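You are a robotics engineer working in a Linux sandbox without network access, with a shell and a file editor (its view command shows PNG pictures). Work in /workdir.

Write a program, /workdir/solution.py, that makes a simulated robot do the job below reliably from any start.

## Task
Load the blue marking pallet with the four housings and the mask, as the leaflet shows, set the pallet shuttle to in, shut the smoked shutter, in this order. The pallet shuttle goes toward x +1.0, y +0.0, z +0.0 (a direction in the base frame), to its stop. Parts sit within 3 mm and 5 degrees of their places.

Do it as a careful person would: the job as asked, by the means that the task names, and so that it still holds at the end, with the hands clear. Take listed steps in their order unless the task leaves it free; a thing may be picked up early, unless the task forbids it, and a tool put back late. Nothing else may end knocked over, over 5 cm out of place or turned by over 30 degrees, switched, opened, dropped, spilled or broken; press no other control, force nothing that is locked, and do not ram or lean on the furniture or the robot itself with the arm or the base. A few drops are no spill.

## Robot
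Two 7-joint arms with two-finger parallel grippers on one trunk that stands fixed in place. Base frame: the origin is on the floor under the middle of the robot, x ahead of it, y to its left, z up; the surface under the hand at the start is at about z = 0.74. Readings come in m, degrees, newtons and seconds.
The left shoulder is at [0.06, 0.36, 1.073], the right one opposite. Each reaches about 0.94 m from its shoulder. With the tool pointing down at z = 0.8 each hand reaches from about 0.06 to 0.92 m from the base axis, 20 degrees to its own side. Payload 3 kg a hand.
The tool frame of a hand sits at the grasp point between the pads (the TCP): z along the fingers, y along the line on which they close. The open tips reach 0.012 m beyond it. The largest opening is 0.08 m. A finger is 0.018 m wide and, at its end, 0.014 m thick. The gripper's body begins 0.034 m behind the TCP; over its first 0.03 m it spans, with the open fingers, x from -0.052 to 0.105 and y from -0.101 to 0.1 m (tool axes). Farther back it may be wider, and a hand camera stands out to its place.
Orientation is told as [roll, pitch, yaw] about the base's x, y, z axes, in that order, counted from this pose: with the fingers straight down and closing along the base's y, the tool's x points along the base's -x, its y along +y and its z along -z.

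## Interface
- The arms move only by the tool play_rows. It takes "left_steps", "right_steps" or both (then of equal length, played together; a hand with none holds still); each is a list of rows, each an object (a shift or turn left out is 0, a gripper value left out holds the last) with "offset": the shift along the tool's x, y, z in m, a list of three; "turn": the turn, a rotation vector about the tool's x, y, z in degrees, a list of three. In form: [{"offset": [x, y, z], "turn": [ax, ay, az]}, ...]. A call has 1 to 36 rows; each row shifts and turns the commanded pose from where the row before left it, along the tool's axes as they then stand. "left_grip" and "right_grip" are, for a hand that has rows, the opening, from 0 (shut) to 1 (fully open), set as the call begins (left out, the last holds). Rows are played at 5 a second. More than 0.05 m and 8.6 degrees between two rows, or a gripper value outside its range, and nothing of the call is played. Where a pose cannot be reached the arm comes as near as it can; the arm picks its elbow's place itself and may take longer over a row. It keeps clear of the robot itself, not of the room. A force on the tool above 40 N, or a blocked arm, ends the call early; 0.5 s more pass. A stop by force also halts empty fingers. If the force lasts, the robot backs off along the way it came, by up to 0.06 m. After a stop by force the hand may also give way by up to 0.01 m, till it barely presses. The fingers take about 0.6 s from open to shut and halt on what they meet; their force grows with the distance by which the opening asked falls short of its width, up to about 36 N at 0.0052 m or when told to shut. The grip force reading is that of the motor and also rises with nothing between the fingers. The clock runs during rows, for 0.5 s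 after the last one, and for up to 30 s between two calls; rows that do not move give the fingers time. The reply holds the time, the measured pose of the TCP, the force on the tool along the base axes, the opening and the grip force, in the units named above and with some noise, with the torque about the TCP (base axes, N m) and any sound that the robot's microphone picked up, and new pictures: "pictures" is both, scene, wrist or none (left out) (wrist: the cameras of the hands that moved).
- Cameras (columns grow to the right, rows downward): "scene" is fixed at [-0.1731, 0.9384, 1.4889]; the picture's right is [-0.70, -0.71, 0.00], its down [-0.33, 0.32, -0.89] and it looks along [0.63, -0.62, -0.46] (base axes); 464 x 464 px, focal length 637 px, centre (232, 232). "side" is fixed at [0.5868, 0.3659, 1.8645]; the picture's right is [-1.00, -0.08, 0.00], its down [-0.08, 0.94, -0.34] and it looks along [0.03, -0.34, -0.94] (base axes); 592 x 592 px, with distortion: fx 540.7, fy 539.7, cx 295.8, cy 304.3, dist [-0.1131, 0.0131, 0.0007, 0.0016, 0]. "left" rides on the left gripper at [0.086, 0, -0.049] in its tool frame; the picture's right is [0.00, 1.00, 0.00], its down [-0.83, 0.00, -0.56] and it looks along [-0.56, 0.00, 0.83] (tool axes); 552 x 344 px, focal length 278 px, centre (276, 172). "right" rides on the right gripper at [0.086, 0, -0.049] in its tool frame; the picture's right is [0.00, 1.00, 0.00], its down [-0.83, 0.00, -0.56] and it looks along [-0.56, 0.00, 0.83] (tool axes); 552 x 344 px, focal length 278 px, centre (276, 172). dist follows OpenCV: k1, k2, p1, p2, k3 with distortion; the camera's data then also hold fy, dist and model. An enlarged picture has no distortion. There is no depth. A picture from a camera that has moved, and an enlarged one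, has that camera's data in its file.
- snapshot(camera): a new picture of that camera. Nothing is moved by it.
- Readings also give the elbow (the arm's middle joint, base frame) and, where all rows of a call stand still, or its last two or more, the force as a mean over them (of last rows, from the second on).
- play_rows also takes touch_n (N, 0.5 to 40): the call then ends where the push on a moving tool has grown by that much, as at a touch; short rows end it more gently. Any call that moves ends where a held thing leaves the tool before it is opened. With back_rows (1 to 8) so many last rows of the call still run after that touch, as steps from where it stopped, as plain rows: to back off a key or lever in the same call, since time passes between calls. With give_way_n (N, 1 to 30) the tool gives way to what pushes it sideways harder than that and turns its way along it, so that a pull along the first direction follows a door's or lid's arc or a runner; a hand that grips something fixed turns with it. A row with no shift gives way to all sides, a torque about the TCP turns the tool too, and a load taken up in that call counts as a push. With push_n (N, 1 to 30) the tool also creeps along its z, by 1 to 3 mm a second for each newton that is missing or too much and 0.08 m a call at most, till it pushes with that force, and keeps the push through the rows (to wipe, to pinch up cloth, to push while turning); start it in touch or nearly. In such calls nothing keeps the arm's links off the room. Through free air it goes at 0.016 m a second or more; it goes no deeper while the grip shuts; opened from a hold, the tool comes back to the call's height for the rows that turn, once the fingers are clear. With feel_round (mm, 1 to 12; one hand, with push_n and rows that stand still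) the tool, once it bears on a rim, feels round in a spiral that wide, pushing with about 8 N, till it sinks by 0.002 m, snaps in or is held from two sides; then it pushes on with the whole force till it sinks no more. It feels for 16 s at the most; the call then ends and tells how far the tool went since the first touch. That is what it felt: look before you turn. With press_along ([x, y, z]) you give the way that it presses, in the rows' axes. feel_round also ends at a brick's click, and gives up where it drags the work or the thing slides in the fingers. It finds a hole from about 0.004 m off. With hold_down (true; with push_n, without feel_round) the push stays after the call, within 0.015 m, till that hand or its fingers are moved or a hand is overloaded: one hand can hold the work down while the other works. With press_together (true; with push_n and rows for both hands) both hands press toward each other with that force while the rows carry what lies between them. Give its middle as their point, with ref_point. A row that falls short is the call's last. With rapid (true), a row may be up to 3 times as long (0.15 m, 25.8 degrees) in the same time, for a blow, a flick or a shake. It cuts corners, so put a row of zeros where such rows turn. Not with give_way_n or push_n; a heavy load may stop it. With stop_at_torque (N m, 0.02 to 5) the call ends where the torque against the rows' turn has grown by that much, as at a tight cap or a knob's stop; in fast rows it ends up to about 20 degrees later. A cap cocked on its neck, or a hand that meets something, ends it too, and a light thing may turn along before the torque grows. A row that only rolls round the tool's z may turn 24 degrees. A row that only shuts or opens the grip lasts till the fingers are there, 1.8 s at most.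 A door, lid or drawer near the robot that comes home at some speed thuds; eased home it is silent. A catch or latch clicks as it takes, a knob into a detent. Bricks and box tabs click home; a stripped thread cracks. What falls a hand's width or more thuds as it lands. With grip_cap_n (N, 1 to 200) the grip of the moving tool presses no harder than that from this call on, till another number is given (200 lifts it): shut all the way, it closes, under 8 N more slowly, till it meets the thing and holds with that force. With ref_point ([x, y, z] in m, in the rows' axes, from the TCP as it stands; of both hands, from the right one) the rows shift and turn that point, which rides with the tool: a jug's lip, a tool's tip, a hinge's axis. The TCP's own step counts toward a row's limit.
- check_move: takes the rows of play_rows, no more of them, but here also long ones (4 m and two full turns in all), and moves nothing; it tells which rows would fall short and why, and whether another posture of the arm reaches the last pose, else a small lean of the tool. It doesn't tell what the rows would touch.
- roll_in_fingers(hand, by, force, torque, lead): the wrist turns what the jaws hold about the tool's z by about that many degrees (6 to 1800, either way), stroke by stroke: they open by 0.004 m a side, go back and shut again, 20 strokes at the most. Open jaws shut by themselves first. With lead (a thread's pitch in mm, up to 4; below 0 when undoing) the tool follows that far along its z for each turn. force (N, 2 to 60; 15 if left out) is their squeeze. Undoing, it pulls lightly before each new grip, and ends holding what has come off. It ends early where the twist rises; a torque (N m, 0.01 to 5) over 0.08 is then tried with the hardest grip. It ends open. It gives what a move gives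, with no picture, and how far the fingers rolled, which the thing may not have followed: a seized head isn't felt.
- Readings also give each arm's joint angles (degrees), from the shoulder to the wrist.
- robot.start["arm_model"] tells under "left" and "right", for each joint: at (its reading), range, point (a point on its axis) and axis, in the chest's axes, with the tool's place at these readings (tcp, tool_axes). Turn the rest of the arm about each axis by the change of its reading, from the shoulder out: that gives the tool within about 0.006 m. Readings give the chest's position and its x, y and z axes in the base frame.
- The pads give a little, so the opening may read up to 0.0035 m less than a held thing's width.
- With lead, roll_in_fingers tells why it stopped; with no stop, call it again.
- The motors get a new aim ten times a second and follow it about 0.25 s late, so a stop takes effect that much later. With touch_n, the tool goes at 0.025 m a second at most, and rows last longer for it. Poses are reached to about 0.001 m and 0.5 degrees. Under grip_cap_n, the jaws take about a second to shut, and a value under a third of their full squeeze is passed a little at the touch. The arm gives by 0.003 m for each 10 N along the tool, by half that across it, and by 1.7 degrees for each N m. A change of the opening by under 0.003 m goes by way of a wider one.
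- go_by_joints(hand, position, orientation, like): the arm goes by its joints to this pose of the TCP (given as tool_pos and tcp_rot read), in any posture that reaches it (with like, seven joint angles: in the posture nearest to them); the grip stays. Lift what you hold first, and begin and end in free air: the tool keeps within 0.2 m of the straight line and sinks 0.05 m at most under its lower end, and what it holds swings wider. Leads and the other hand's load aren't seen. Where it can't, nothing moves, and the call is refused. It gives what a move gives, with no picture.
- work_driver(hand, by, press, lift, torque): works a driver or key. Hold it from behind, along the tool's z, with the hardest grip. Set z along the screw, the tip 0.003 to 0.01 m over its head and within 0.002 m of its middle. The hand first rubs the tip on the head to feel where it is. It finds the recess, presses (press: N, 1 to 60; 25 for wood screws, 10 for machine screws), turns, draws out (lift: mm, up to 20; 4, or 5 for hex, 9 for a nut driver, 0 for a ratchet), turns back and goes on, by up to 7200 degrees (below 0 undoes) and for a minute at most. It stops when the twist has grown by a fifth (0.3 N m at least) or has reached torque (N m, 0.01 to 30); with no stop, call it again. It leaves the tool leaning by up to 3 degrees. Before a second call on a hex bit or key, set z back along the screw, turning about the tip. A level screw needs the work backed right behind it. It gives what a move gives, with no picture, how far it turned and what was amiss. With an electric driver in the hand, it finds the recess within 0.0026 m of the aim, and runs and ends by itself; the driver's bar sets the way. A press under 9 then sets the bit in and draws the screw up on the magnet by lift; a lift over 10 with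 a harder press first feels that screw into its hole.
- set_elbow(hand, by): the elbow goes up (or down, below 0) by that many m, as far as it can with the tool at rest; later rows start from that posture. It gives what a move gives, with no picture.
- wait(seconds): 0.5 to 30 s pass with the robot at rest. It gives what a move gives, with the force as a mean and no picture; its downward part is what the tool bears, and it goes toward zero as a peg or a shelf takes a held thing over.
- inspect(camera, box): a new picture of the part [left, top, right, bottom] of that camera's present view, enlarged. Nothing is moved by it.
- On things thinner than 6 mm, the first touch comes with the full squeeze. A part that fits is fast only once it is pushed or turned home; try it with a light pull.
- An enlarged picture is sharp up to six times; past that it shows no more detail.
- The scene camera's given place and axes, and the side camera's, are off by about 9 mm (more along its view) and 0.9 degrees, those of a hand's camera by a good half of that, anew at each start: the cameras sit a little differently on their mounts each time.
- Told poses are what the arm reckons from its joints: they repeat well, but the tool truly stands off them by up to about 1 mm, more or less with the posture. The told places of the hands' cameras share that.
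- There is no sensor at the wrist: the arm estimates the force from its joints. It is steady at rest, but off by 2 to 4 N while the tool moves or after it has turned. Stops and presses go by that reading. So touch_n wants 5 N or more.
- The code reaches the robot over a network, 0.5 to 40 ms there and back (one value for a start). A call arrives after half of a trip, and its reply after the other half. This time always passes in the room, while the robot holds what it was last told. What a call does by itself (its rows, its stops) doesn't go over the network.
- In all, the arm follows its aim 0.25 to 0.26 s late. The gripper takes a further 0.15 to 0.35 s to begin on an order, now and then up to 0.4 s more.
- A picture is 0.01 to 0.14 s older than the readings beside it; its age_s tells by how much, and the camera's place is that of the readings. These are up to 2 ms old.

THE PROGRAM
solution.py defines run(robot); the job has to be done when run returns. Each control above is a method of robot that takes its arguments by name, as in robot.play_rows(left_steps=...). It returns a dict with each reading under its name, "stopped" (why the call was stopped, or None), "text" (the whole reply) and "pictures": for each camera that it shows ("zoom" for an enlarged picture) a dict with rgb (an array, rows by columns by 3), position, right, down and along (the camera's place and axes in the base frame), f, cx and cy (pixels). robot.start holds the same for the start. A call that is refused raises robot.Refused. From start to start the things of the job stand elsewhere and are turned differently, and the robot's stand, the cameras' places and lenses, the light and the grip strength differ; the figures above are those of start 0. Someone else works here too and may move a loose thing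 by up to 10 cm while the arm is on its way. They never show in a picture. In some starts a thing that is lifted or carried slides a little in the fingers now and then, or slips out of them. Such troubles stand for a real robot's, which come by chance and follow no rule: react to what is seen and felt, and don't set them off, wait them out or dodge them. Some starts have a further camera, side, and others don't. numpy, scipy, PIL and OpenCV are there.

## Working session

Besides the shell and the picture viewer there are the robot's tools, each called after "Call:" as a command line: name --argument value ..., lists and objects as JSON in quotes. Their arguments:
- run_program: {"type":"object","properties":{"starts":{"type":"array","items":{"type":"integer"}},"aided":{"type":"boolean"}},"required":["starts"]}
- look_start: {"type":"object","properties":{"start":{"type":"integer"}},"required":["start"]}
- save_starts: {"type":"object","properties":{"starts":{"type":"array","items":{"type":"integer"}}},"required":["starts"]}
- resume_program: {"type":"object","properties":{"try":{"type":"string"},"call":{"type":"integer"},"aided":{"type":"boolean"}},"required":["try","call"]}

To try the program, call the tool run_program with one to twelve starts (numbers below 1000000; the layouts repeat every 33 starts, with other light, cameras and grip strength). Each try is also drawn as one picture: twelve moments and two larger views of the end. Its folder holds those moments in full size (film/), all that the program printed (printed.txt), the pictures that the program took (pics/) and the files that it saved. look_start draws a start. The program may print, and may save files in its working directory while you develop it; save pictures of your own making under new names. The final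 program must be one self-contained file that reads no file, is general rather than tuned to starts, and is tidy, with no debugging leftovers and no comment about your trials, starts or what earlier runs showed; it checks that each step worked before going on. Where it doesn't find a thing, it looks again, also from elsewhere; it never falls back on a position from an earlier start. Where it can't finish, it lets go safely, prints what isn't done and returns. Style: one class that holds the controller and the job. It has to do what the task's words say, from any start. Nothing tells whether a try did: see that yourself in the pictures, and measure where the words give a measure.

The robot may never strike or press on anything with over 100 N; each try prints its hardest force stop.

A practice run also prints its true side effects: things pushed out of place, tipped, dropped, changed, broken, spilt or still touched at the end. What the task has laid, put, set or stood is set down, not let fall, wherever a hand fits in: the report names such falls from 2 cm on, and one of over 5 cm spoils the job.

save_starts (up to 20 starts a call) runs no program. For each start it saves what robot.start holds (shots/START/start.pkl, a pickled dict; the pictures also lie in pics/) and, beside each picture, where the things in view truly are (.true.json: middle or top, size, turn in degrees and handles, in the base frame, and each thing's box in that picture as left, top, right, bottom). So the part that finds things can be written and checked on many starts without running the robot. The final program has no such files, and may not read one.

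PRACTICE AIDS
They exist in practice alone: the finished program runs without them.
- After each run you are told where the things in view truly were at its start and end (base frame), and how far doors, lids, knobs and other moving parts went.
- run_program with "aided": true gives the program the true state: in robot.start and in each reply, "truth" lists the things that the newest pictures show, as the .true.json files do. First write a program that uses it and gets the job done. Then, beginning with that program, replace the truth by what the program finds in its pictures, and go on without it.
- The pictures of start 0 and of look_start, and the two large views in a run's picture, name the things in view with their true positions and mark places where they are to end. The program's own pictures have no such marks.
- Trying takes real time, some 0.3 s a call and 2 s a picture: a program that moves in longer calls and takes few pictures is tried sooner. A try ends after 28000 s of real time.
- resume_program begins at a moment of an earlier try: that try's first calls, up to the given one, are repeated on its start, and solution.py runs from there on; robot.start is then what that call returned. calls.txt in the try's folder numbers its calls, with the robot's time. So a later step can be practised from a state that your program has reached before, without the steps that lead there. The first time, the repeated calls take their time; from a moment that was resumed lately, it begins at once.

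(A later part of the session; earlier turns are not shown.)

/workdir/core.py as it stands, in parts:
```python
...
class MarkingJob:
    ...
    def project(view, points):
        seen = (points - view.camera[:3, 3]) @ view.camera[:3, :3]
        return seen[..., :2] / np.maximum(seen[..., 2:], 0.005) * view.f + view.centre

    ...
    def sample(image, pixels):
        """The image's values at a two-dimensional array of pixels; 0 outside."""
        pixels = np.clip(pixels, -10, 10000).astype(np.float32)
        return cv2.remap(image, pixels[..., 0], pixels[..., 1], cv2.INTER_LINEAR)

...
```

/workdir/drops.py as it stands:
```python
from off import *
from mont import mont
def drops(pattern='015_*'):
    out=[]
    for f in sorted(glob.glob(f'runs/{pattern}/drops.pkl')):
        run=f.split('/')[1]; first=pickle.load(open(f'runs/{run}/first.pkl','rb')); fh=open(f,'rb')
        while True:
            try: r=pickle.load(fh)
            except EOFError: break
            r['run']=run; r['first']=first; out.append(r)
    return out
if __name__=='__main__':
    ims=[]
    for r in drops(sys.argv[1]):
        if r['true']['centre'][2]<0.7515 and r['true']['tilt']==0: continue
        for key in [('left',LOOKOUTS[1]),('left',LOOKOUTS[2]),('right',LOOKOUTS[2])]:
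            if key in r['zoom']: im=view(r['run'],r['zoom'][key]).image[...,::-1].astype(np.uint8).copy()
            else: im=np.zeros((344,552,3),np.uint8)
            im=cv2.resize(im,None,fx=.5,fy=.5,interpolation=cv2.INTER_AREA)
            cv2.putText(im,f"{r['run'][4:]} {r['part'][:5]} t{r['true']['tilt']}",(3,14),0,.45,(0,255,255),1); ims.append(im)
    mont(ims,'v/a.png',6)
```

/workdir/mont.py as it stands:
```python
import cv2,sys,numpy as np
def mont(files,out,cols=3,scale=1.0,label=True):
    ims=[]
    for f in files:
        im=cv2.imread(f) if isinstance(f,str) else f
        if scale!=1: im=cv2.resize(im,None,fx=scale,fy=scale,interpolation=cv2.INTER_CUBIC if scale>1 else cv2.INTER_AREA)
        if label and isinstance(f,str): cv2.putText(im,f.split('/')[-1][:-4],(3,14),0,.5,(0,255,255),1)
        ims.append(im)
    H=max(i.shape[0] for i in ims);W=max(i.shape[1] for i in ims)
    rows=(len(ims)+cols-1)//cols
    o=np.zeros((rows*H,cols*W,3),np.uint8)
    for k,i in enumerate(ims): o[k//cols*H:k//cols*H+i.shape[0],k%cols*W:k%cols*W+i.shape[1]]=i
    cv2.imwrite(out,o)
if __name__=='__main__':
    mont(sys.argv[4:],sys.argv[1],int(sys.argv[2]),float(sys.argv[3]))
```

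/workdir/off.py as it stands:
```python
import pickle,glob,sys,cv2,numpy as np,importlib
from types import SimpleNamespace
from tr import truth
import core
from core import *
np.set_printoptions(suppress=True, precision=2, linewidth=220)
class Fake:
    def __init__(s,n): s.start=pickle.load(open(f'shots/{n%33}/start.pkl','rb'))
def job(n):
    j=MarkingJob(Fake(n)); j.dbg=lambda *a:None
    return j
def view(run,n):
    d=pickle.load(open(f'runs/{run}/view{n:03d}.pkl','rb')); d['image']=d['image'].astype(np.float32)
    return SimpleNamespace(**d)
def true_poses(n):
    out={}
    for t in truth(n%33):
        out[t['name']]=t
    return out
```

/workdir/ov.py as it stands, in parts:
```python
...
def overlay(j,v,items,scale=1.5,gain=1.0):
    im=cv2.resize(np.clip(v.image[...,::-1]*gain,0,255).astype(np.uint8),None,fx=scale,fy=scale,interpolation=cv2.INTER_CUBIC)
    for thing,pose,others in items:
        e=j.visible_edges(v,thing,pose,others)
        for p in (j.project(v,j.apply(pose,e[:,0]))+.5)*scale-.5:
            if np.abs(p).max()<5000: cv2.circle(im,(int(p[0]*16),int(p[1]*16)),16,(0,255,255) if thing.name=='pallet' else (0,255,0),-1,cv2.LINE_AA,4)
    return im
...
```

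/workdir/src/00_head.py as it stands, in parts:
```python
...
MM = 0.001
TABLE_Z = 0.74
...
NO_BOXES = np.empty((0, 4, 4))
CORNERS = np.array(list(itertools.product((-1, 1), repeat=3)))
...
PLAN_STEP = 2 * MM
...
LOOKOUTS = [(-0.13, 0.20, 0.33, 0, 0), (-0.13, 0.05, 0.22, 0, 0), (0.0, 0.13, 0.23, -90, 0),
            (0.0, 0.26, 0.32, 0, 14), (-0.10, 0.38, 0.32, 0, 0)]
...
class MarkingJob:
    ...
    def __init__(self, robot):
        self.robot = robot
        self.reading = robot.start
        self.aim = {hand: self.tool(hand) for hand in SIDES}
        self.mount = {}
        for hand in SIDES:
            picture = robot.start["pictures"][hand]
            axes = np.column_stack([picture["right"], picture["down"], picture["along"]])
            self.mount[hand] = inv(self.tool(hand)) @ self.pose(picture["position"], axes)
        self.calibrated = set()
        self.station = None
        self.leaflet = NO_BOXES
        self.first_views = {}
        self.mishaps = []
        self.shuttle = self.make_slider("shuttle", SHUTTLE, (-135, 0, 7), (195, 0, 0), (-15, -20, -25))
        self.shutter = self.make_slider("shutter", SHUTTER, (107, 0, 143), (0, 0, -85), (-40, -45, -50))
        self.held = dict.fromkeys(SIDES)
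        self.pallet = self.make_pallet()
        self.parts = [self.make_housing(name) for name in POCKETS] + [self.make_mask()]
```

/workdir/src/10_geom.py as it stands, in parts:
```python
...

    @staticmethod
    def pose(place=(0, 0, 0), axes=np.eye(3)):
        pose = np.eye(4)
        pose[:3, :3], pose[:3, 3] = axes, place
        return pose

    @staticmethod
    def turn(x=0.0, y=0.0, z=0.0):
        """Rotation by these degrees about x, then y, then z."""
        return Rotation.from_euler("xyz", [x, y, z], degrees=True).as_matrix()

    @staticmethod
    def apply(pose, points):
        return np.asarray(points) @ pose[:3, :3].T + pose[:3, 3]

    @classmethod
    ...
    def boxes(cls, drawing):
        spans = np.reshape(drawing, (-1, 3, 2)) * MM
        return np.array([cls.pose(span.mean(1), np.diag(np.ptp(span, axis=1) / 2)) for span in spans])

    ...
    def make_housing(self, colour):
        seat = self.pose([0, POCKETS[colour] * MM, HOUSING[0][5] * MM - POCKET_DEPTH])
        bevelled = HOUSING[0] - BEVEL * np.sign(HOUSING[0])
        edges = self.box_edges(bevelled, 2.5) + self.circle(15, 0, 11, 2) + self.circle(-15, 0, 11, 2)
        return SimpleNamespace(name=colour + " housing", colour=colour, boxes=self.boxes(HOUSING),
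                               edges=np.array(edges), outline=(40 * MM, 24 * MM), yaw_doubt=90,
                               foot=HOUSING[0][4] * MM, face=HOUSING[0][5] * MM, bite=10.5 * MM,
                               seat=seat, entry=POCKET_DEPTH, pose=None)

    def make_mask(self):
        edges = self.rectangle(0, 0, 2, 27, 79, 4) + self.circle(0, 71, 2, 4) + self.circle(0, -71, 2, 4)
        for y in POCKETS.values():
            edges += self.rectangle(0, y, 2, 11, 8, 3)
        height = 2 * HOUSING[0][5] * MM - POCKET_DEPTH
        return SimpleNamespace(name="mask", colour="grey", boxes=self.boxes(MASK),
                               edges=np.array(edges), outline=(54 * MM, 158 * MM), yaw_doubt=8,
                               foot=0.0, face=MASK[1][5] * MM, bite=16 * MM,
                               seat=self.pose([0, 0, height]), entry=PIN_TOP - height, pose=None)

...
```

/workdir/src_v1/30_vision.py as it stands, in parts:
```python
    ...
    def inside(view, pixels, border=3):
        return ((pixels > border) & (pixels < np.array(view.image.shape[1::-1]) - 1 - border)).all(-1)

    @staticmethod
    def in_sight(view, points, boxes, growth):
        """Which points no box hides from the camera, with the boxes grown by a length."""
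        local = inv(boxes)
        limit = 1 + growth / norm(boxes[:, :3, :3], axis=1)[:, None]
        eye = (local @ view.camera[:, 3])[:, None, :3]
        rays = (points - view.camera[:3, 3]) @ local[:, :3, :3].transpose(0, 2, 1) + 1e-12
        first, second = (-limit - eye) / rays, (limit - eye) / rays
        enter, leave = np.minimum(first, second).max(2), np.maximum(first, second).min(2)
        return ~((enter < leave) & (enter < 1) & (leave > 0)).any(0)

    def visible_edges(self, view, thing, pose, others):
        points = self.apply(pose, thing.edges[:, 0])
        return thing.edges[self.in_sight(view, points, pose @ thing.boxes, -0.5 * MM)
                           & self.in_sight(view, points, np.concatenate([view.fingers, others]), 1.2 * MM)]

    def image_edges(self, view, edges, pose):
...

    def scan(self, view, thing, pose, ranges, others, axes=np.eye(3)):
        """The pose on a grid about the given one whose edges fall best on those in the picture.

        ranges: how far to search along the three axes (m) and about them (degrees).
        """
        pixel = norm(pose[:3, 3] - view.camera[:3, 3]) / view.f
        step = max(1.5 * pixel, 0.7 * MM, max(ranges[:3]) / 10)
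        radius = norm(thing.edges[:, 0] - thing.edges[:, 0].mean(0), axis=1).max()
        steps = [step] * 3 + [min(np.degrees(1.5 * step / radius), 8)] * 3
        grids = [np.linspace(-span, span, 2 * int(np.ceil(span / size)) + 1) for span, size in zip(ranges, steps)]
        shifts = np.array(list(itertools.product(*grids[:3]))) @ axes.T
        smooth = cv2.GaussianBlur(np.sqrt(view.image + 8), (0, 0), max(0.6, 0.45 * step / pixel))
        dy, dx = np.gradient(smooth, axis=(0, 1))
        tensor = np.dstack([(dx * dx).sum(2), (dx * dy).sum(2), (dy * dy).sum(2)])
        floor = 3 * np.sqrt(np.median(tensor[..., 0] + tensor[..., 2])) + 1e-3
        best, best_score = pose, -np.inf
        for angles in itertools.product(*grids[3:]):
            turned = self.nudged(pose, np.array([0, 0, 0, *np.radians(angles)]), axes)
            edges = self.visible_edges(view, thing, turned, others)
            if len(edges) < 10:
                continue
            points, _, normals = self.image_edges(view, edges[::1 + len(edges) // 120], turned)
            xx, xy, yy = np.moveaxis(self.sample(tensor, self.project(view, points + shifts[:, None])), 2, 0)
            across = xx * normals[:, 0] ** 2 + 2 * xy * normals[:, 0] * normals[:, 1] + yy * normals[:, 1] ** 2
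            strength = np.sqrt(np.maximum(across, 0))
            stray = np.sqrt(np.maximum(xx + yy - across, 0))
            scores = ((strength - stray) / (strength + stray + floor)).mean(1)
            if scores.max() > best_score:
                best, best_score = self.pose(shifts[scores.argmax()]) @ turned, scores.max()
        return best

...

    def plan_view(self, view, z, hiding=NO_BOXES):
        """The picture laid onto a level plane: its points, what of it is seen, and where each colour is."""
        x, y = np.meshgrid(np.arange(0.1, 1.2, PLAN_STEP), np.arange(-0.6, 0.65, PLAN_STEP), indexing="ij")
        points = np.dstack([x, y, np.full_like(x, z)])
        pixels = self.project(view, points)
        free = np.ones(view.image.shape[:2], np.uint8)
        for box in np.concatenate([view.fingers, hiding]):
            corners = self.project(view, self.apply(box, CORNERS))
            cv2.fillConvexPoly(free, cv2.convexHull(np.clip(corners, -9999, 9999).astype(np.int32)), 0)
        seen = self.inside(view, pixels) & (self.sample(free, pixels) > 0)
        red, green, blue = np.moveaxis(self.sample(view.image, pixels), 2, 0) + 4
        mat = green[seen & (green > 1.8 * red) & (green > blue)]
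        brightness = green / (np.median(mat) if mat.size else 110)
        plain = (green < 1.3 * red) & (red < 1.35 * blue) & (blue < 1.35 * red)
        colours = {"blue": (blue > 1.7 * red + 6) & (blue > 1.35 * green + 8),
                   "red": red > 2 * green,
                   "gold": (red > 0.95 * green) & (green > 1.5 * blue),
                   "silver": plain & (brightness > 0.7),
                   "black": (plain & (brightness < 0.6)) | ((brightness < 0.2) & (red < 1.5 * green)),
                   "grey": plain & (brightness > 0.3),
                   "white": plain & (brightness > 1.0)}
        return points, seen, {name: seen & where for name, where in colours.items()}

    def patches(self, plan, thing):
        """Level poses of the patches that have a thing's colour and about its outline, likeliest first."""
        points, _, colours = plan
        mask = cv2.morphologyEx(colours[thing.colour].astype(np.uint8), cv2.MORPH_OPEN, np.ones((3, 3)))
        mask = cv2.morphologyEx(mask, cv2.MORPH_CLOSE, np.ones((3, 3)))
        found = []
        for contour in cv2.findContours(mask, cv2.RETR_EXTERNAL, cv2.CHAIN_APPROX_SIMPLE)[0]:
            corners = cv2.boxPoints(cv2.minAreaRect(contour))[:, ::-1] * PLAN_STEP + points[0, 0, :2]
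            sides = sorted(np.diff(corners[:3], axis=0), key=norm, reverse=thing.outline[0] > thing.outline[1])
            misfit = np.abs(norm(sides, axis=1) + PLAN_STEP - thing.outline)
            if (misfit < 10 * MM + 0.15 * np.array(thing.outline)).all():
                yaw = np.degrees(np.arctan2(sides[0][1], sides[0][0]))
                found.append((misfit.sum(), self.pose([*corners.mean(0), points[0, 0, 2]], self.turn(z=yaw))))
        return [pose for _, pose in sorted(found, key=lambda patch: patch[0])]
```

View /workdir/v/a.png

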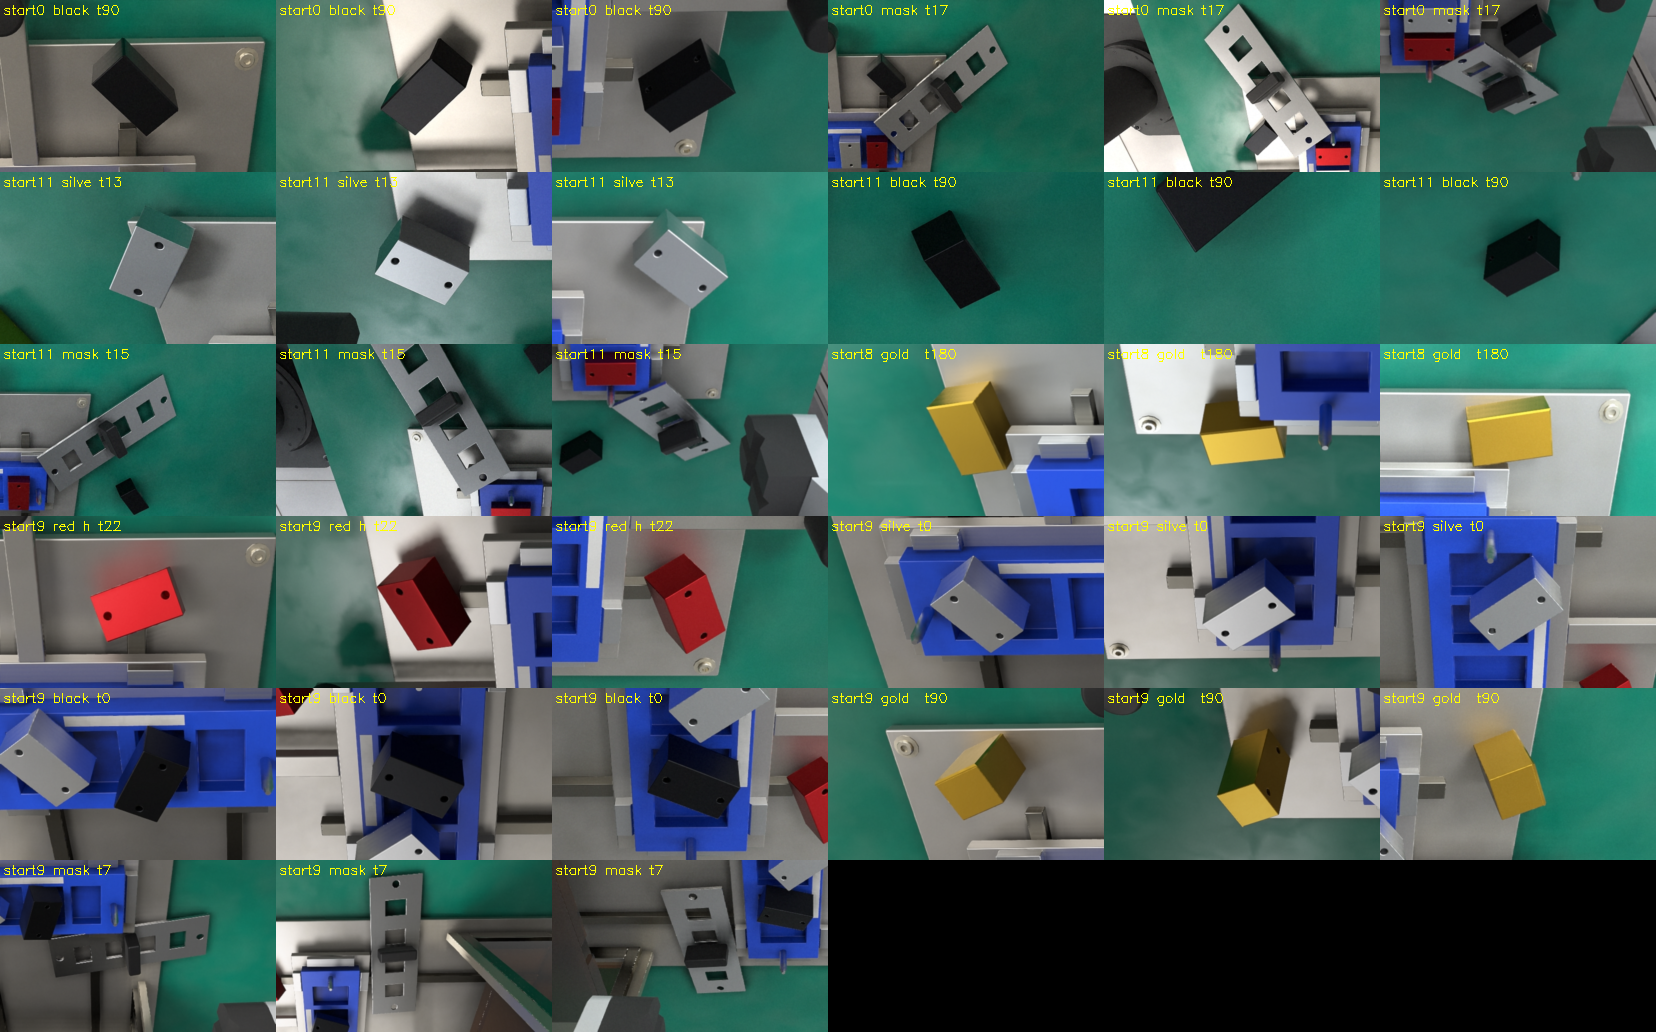

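```bash
cd /workdir && cat > s1.py <<'EOF'
from drops import *
def excess(j,v,first):
    rows,cols=np.indices(v.image.shape[:2])
    rays=np.dstack([(cols-v.centre[0])/v.f,(rows-v.centre[1])/v.f,np.ones(rows.shape)])@v.camera[:3,:3].T
    pts=v.camera[:3,3]+rays*((TABLE_Z+0.01-v.camera[2,3])/np.minimum(rays[...,2:],-0.05))
    before=np.sqrt(j.sample(first.image,j.project(first,pts))+8); now=np.sqrt(v.image+8)
    k=np.ones((3,3))
    return np.maximum(cv2.erode(before,k)-now,now-cv2.dilate(before,k)).max(2)
if __name__=='__main__':
    D=drops(); ims=[]
    j=job(0)
    for i in map(int,sys.argv[1:]):
        r=D[i]; print(i,r['run'],r['part'])
        for key in [('left',LOOKOUTS[1]),('left',LOOKOUTS[2]),('right',LOOKOUTS[0]),('right',LOOKOUTS[2])]:
            v=view(r['run'],r['whole'][key]); f=view(r['run'],r['first'][key])
            e=excess(j,v,f); im=(v.image[...,::-1]*0.4).astype(np.uint8); im[...,1]=np.maximum(im[...,1],np.clip(e/1.5,0,1)*255); im[...,2]=np.maximum(im[...,2],np.clip(e/1.5,0,1)*255)
            ims.append(im)
    mont(ims,'v/a.png',4,0.75)
EOF
python3 s1.py 0 1 2 5 10
```

```text
0 015_start0 black housing
1 015_start0 mask
2 015_start11 silver housing
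5 015_start11 mask
10 015_start9 silver housing
```

View /workdir/v/a.png

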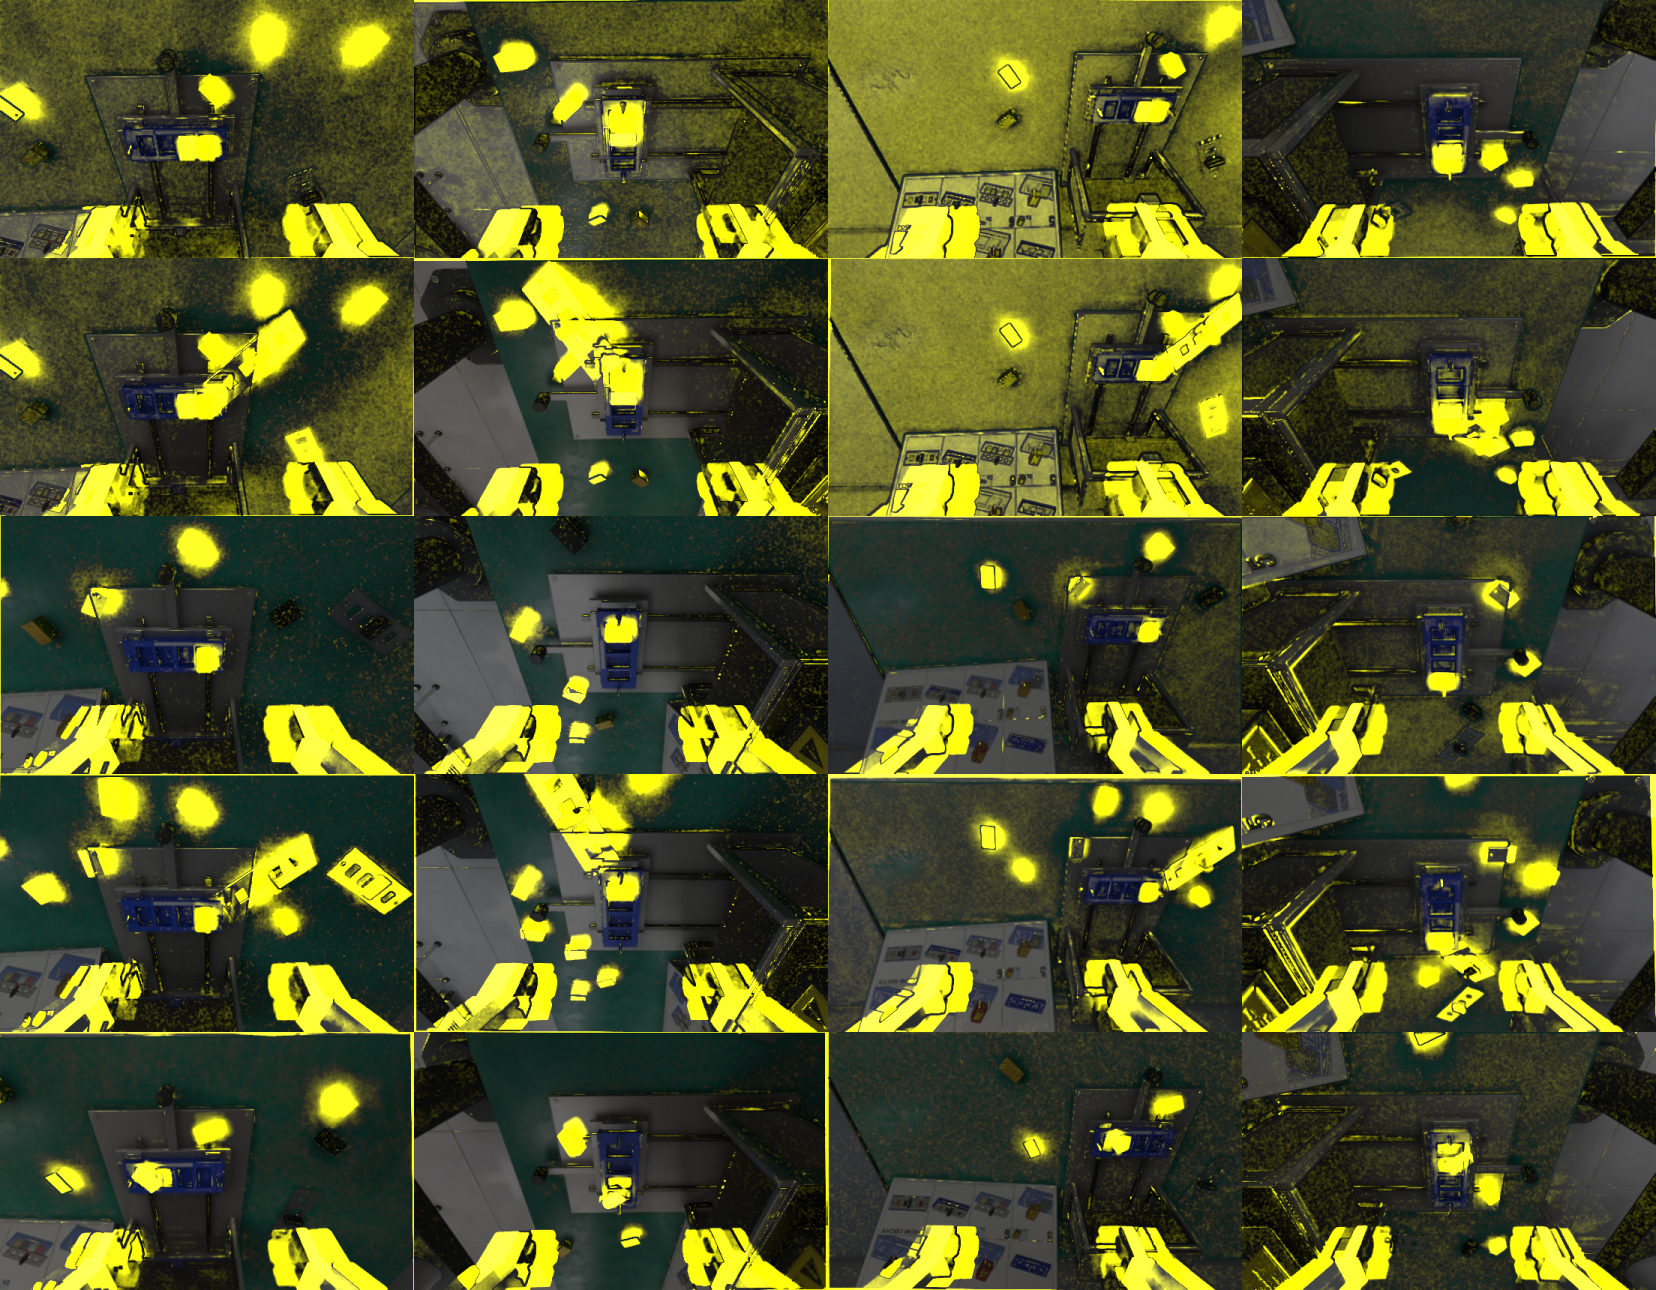

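```bash
cd /workdir && python3 - <<'EOF'
def sub(path, old, new, count=1):
    s=open(path).read()
    assert s.count(old)==count, (path, old, s.count(old))
    open(path,'w').write(s.replace(old,new))
V='src/30_vision.py'
# batch-capable projection helpers
sub(V,'''    def scan(self, view, thing, pose, ranges, others, axes=np.eye(3)):''','''    @staticmethod
    def edge_field(view, blur):
        """The picture's gradients as a tensor at each pixel, in units of its grain."""
        dy, dx = np.gradient(cv2.GaussianBlur(np.sqrt(view.image + 8), (0, 0), max(0.6, blur)), axis=(0, 1))
        field = np.dstack([(dx * dx).sum(2), (dx * dy).sum(2), (dy * dy).sum(2)])
        return field / (9 * np.median(field[..., 0] + field[..., 2]) + 1e-6)

    def edge_match(self, field, pixels, normals):
        """From -1 to 1, how well the picture's edges at these pixels agree with these normals."""
        xx, xy, yy = np.moveaxis(self.sample(field, pixels), 2, 0)
        across = xx * normals[..., 0] ** 2 + 2 * xy * normals[..., 0] * normals[..., 1] + yy * normals[..., 1] ** 2
        strength, stray = np.sqrt(np.maximum(across, 0)), np.sqrt(np.maximum(xx + yy - across, 0))
        return (strength - stray) / (strength + stray + 1)

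    def scan(self, view, thing, pose, ranges, others, axes=np.eye(3)):''')
sub(V,'''        smooth = cv2.GaussianBlur(np.sqrt(view.image + 8), (0, 0), max(0.6, 0.45 * step / pixel))
        dy, dx = np.gradient(smooth, axis=(0, 1))
        tensor = np.dstack([(dx * dx).sum(2), (dx * dy).sum(2), (dy * dy).sum(2)])
        floor = 3 * np.sqrt(np.median(tensor[..., 0] + tensor[..., 2])) + 1e-3
''','''        field = self.edge_field(view, 0.45 * step / pixel)
''')
sub(V,'''            xx, xy, yy = np.moveaxis(self.sample(tensor, self.project(view, points + shifts[:, None])), 2, 0)
            across = xx * normals[:, 0] ** 2 + 2 * xy * normals[:, 0] * normals[:, 1] + yy * normals[:, 1] ** 2
            strength = np.sqrt(np.maximum(across, 0))
            stray = np.sqrt(np.maximum(xx + yy - across, 0))
            scores = ((strength - stray) / (strength + stray + floor)).mean(1)
''','''            scores = self.edge_match(field, self.project(view, points + shifts[:, None]), normals).mean(1)
''')
s=open(V).read()
a=s.index('    def plan_view('); b=s.index('    def patches(')
s=s[:a]+'''    def uncovered(self, view, boxes):
        """A picture that is 0 where these boxes appear, and 1 elsewhere."""
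        free = np.ones(view.image.shape[:2], np.uint8)
        for box in boxes:
            corners = self.project(view, self.apply(box, CORNERS))
            cv2.fillConvexPoly(free, cv2.convexHull(np.clip(corners, -9999, 9999).astype(np.int32)), 0)
        return free

    @staticmethod
    def colours(image, seen):
        """Where each colour is in what is seen of an image; brightness counts from that of the green mat."""
        red, green, blue = np.moveaxis(image, 2, 0) + 4
        mat = green[seen & (green > 1.8 * red) & (green > blue)]
        brightness = green / (np.median(mat) if mat.size else 110)
        plain = (green < 1.3 * red) & (red < 1.35 * blue) & (blue < 1.35 * red)
        colours = {"blue": (blue > 1.7 * red + 6) & (blue > 1.35 * green + 8),
                   "green": (green > 1.3 * red) & (green > 0.9 * blue) & (brightness > 0.2),
                   "red": red > 2 * green,
                   "gold": (red > 0.95 * green) & (green > 1.5 * blue),
                   "silver": plain & (brightness > 0.7),
                   "black": (plain & (brightness < 0.6)) | ((brightness < 0.2) & (red < 1.5 * green)),
                   "grey": plain & (brightness > 0.3),
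                   "white": plain & (brightness > 1.0)}
        return {name: seen & where for name, where in colours.items()}

    def plan_view(self, view, z, hiding=NO_BOXES):
        """The picture laid onto a level plane: its points, what of it is seen, and where each colour is."""
        x, y = np.meshgrid(np.arange(0.1, 1.2, PLAN_STEP), np.arange(-0.6, 0.65, PLAN_STEP), indexing="ij")
        points = np.dstack([x, y, np.full_like(x, z)])
        pixels = self.project(view, points)
        seen = self.inside(view, pixels) & (self.sample(self.uncovered(view, [*view.fingers, *hiding]), pixels) > 0)
        return points, seen, self.colours(self.sample(view.image, pixels), seen)

'''+s[b:]
open(V,'w').write(s)
EOF
cat > src/55_search.py <<'EOF'

    # ------------------------------------------------------------------ finding a part that has fallen

    def news(self, view, first, part):
        """For each pixel: 1 where the part's colour has come since the first view, -1 where nothing has come."""
        pixels = np.dstack(np.indices(view.image.shape[:2])[::-1])
        rays = np.dstack([(pixels - view.centre) / view.f, np.ones(pixels.shape[:2])]) @ view.camera[:3, :3].T
        points = view.camera[:3, 3] + rays * (TABLE_Z - view.camera[2, 3]) / np.minimum(rays[..., 2:], -0.05)
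        now, then = np.sqrt(view.image + 8), np.sqrt(self.sample(first.image, self.project(first, points)) + 8)
        then *= np.median(now / then, axis=(0, 1))
        excess = np.maximum(cv2.erode(then, None) - now, now - cv2.dilate(then, None)).max(2)
        seen = self.uncovered(view, view.fingers) > 0
        colours = self.colours(view.image, seen)
        come = np.clip(excess / 0.8, 0, 1) * ~colours["green"]
        return (seen * (come * (1 + colours[part.colour]) - 1)).astype(np.float32)

    @staticmethod
    def carried(poses, points):
        """The same points as each of many poses carries them."""
        return np.asarray(points) @ poses[:, :3, :3].transpose(0, 2, 1) + poses[:, None, :3, 3]

    def evolve(self, part, poses, marks, steps):
        """Improve the best of many poses by chance, with a shift (m) and a turn (degrees) for each round.

        marks: a function that marks poses.  Gives the poses that are left, best first.
        """
        corners = self.carried(part.boxes, CORNERS).reshape(-1, 3)
        poses = poses[np.argsort(-marks(poses))[:400]]
        for shift, turn in steps:
            broods = np.repeat(poses[:, None], 4000 // len(poses), axis=1)
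            young = broods[:, 1:].reshape(-1, 4, 4)
            spins = Rotation.from_rotvec(self.chance.normal(0, turn, (len(young), 3)) * part.play, degrees=True)
            young[:, :3, :3] = young[:, :3, :3] @ spins.as_matrix()
            young[:, :3, 3] += self.chance.normal(0, shift, (len(young), 3))
            young[:, 2, 3] += np.maximum(0, TABLE_Z - MM - self.carried(young, corners)[..., 2].min(1))
            broods[:, 1:] = young.reshape(len(poses), -1, 4, 4)
            scores = marks(broods.reshape(-1, 4, 4)).reshape(len(poses), -1)
            best = np.argsort(-scores.max(1))[:max(12, len(poses) * 2 // 3)]
            poses = broods[best, scores[best].argmax(1)]
        return poses

    def scatter(self, part, places):
        """Poses at these places, turned by chance as the part may come to lie."""
        poses = np.tile(np.eye(4), (len(places), 1, 1))
        angles = self.chance.uniform(-1, 1, (len(places), 3)) * [part.topple, min(part.topple, 90), 180]
        poses[:, :3, :3], poses[:, :3, 3] = Rotation.from_euler("xyz", angles, degrees=True).as_matrix(), places
        return poses

    def guess_fallen(self, part, views):
        """Rough poses at which the part would fill what is new in the views, and the lookouts that show it best."""
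        news = {lookout: self.news(view, self.first_views[lookout], part) for lookout, view in views.items()}
        filling = self.carried(part.boxes, list(itertools.product((-0.7, 0.7), (-0.9, -0.45, 0, 0.45, 0.9), (-0.7, 0.7))))

        def shares(poses):
            points = self.carried(poses, filling.reshape(-1, 3))
            return np.array([self.sample(news[key], self.project(view, points)).mean(1) for key, view in views.items()])

        places = self.station[:3, 3] + self.chance.uniform((-0.3, -0.5, -0.035), (0.3, 0.5, 0.03), (30000, 3))
        steps = [(shift * MM, 20) for shift in (12, 10, 8, 6, 4)] + [(3 * MM, 10), (2 * MM, 6)]
        poses = self.evolve(part, self.scatter(part, places), lambda poses: np.maximum(shares(poses), -0.3).sum(0), steps)
        return poses, dict(zip(views, shares(poses[:1])[:, 0]))

    def edge_marks(self, part, views, blur):
        """A function that marks poses by how well the part's edges fall on those in the views."""
        edges = part.edges[::1 + len(part.edges) // 90]
        fields = [self.edge_field(view, blur * view.f / norm(view.camera[:3, 3] - view.middle)) for view in views]

        def marks(poses):
            points, ahead = self.carried(poses, edges[:, 0]), self.carried(poses, edges[:, 0] + 0.1 * MM * edges[:, 1])
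            total = np.zeros(len(poses))
            for view, field in zip(views, fields):
                pixels = self.project(view, points)
                along = self.project(view, ahead) - pixels
                normals = along[..., ::-1] * [1, -1] / (norm(along, axis=2, keepdims=True) + 1e-12)
                eyes = (inv(poses) @ view.camera[:, 3])[:, None, :3]
                shown = self.in_sight(eyes, edges[:, 0], part.boxes, -0.5 * MM)
                total += (self.edge_match(field, pixels, normals) * shown).sum(1) / np.maximum(shown.sum(1), 10)
            return total
        return marks

    def fit_fallen(self, part, guesses, views):
        """The pose near the guesses that best suits close views from several sides."""
        poses = guesses[self.chance.integers(len(guesses), size=8000)]
        if part.topple > 90:
            poses = self.scatter(part, poses[:, :3, 3])
        poses = self.evolve(part, poses, self.edge_marks(part, views, 2 * MM), [(2.5 * MM, 10)] * 3 + [(1.5 * MM, 6)] * 2)
        poses = self.evolve(part, poses, self.edge_marks(part, views, 0.8 * MM), [(MM, 4)] * 3 + [(0.5 * MM, 2)] * 3)
        return poses
EOF
python3 - <<'EOF'
def sub(path, old, new, count=1):
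    s=open(path).read()
    assert s.count(old)==count, (path, old, s.count(old))
    open(path,'w').write(s.replace(old,new))
V='/workdir/src/30_vision.py'
sub(V,'''    def in_sight(view, points, boxes, growth):
        """Which points no box hides from the camera, with the boxes grown by a length."""
        local = inv(boxes)
        limit = 1 + growth / norm(boxes[:, :3, :3], axis=1)[:, None]
        eye = (local @ view.camera[:, 3])[:, None, :3]
        rays = (points - view.camera[:3, 3]) @ local[:, :3, :3].transpose(0, 2, 1) + 1e-12
        first, second = (-limit - eye) / rays, (limit - eye) / rays
        enter, leave = np.minimum(first, second).max(2), np.maximum(first, second).min(2)
        return ~((enter < leave) & (enter < 1) & (leave > 0)).any(0)
''','''    def in_sight(eye, points, boxes, growth):
        """Which points no box hides from an eye, with the boxes grown by a length."""
        hidden = False
        for local, limit in zip(inv(boxes), 1 + growth / norm(boxes[:, :3, :3], axis=1)):
            start, rays = eye @ local[:3, :3].T + local[:3, 3], (points - eye) @ local[:3, :3].T + 1e-12
            first, second = (-limit - start) / rays, (limit - start) / rays
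            enter, leave = np.minimum(first, second).max(-1), np.maximum(first, second).min(-1)
            hidden = hidden | ((enter < leave) & (enter < 1) & (leave > 0))
        return ~hidden
''')
sub(V,'''        points = self.apply(pose, thing.edges[:, 0])
        return thing.edges[self.in_sight(view, points, pose @ thing.boxes, -0.5 * MM)
                           & self.in_sight(view, points, np.concatenate([view.fingers, others]), 1.2 * MM)]
''','''        eye, points = view.camera[:3, 3], self.apply(pose, thing.edges[:, 0])
        return thing.edges[self.in_sight(eye, points, pose @ thing.boxes, -0.5 * MM)
                           & self.in_sight(eye, points, np.concatenate([view.fingers, others]), 1.2 * MM)]
''')
G='/workdir/src/10_geom.py'
sub(G,"outline=(40 * MM, 24 * MM), yaw_doubt=90,","outline=(40 * MM, 24 * MM), yaw_doubt=90,\n                               topple=180, play=(1, 1, 1),")
sub(G,"outline=(54 * MM, 158 * MM), yaw_doubt=8,","outline=(54 * MM, 158 * MM), yaw_doubt=8,\n                               topple=30, play=(0.4, 1, 0.4),")
sub('/workdir/src/00_head.py',"        self.mishaps = []\n","        self.mishaps = []\n        self.chance = np.random.default_rng(0)\n")
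EOF
cat > s2.py <<'EOF'
from drops import *
import time
from ov import overlay
def prep(r):
    j=job(int(r['run'].split('start')[1])); j.station=r['station']; j.leaflet=r['leaflet']
    for t in j.parts+[j.pallet]: t.pose=r['poses'][t.name]
    j.first_views={k:view(r['run'],n) for k,n in r['first'].items()}
    part=[p for p in j.parts if p.name==r['part']][0]
    return j,part,{k:view(r['run'],n) for k,n in r['whole'].items()}
def centre(j,part,P): return j.apply(P,[0,0,0.0115 if part.name=='mask' else 0])
def tilt(P): return np.degrees(np.arccos(np.clip(P[2,2],-1,1)))
if __name__=='__main__':
    D=drops(sys.argv[1]); ims=[]
    for i in map(int,sys.argv[2:]) if len(sys.argv)>2 else range(len(D)):
        r=D[i]; j,part,views=prep(r); t0=time.time(); c=np.array(r['true']['centre'])
        G,sh=j.guess_fallen(part,views); t1=time.time()
        keys=[k for k in sorted(sh,key=lambda k:-sh[k]) if k in r['zoom']][:4]
        Z=[view(r['run'],r['zoom'][k]) for k in keys]
        for v in Z: v.middle=G[0,:3,3]
        P=j.fit_fallen(part,G,Z); m=j.edge_marks(part,Z,0.8*MM)(P)/len(Z)
        print(i,r['run'][4:],part.name[:5],'t',r['true']['tilt'],'guess',(centre(j,part,G[0])-c)*1000,'sh',np.sort(list(sh.values()))[::-1][:5],'fit',(centre(j,part,P[0])-c)*1000,'tilt %.0f'%tilt(P[0]),m[[0,5,-1]],'%.0f+%.0fs'%(t1-t0,time.time()-t1),flush=True)
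        for v in Z[:3]: ims.append(overlay(j,v,[(part,P[0],NO_BOXES)],0.5,1.2))
    mont(ims,'v/a.png',6)
EOF
./build.sh dev_job.py && OMP_NUM_THREADS=1 python3 s2.py '015_*'
```

```text
0 start0 black t 90 guess [ 3.95  0.2  -1.62] sh [1.   1.   1.   1.   0.99] fit [-1.25  0.81 -0.21] tilt 89 [0.63 0.62 0.61] 1+6s
1 start0 mask t 17 guess [  8.79 -13.73 -16.82] sh [1.   0.91 0.88 0.84 0.83] fit [-0.2  -0.11  0.66] tilt 17 [0.63 0.62 0.34] 2+9s
2 start11 silve t 13 guess [11.43 14.26 -7.49] sh [0.85 0.8  0.78 0.72 0.67] fit [ 3.7   6.11 -3.9 ] tilt 110 [0.26 0.24 0.22] 1+6s
3 start11 black t 90 guess [-0.3  -1.08  0.17] sh [0.89 0.84 0.79 0.65 0.57] fit [ 0.46 -0.34 -0.75] tilt 90 [0.7  0.68 0.66] 1+6s
4 start11 gold  t 0 guess [ 0.61 -1.71  8.23] sh [1.   0.86 0.85 0.76 0.62] fit [-0.02 -0.96 -0.33] tilt 179 [0.72 0.71 0.7 ] 1+6s
5 start11 mask t 15 guess [  8.71 -11.38  -8.22] sh [0.92 0.92 0.8  0.8  0.77] fit [-0.24 -1.22  0.47] tilt 15 [0.64 0.63 0.63] 2+9s
6 start2 gold  t 0 guess [-205.31  642.29   20.52] sh [0. 0. 0. 0. 0.] fit [-210.2   -76.51   12.53] tilt 126 [0. 0. 0.] 1+6s
7 start2 mask t 0 guess [-166.74 -202.72   46.57] sh [0.62 0.52 0.49 0.49 0.48] fit [-156.84 -203.08   50.71] tilt 8 [0.02 0.01 0.01] 2+9s
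8 start8 gold  t 180 guess [-1.48 -1.42  3.23] sh [1.   1.   0.97 0.97 0.95] fit [-2.09 -1.38  0.98] tilt 179 [0.6  0.6  0.59] 1+6s
9 start9 red h t 22 guess [-0.57 -0.44  0.23] sh [1. 1. 1. 1. 1.] fit [1.51 1.   1.71] tilt 157 [0.61 0.61 0.59] 1+6s
10 start9 silve t 0 guess [ 0.67 -0.21  5.87] sh [0.97 0.96 0.94 0.94 0.93] fit [1.48 2.28 0.84] tilt 180 [0.6  0.59 0.56] 1+5s
11 start9 black t 0 guess [ 4.1   1.35 -3.07] sh [1.   1.   1.   0.99 0.98] fit [-1.75  3.01 -0.29] tilt 179 [0.47 0.47 0.46] 1+6s
12 start9 gold  t 90 guess [0.42 1.81 3.54] sh [1.   0.99 0.97 0.94 0.94] fit [1.35 0.1  0.79] tilt 90 [0.52 0.51 0.5 ] 1+6s
13 start9 mask t 7 guess [ 4.75 -7.19  2.5 ] sh [0.93 0.93 0.93 0.93 0.82] fit [0.34 1.69 1.51] tilt 7 [0.45 0.45 0.45] 2+9s
```

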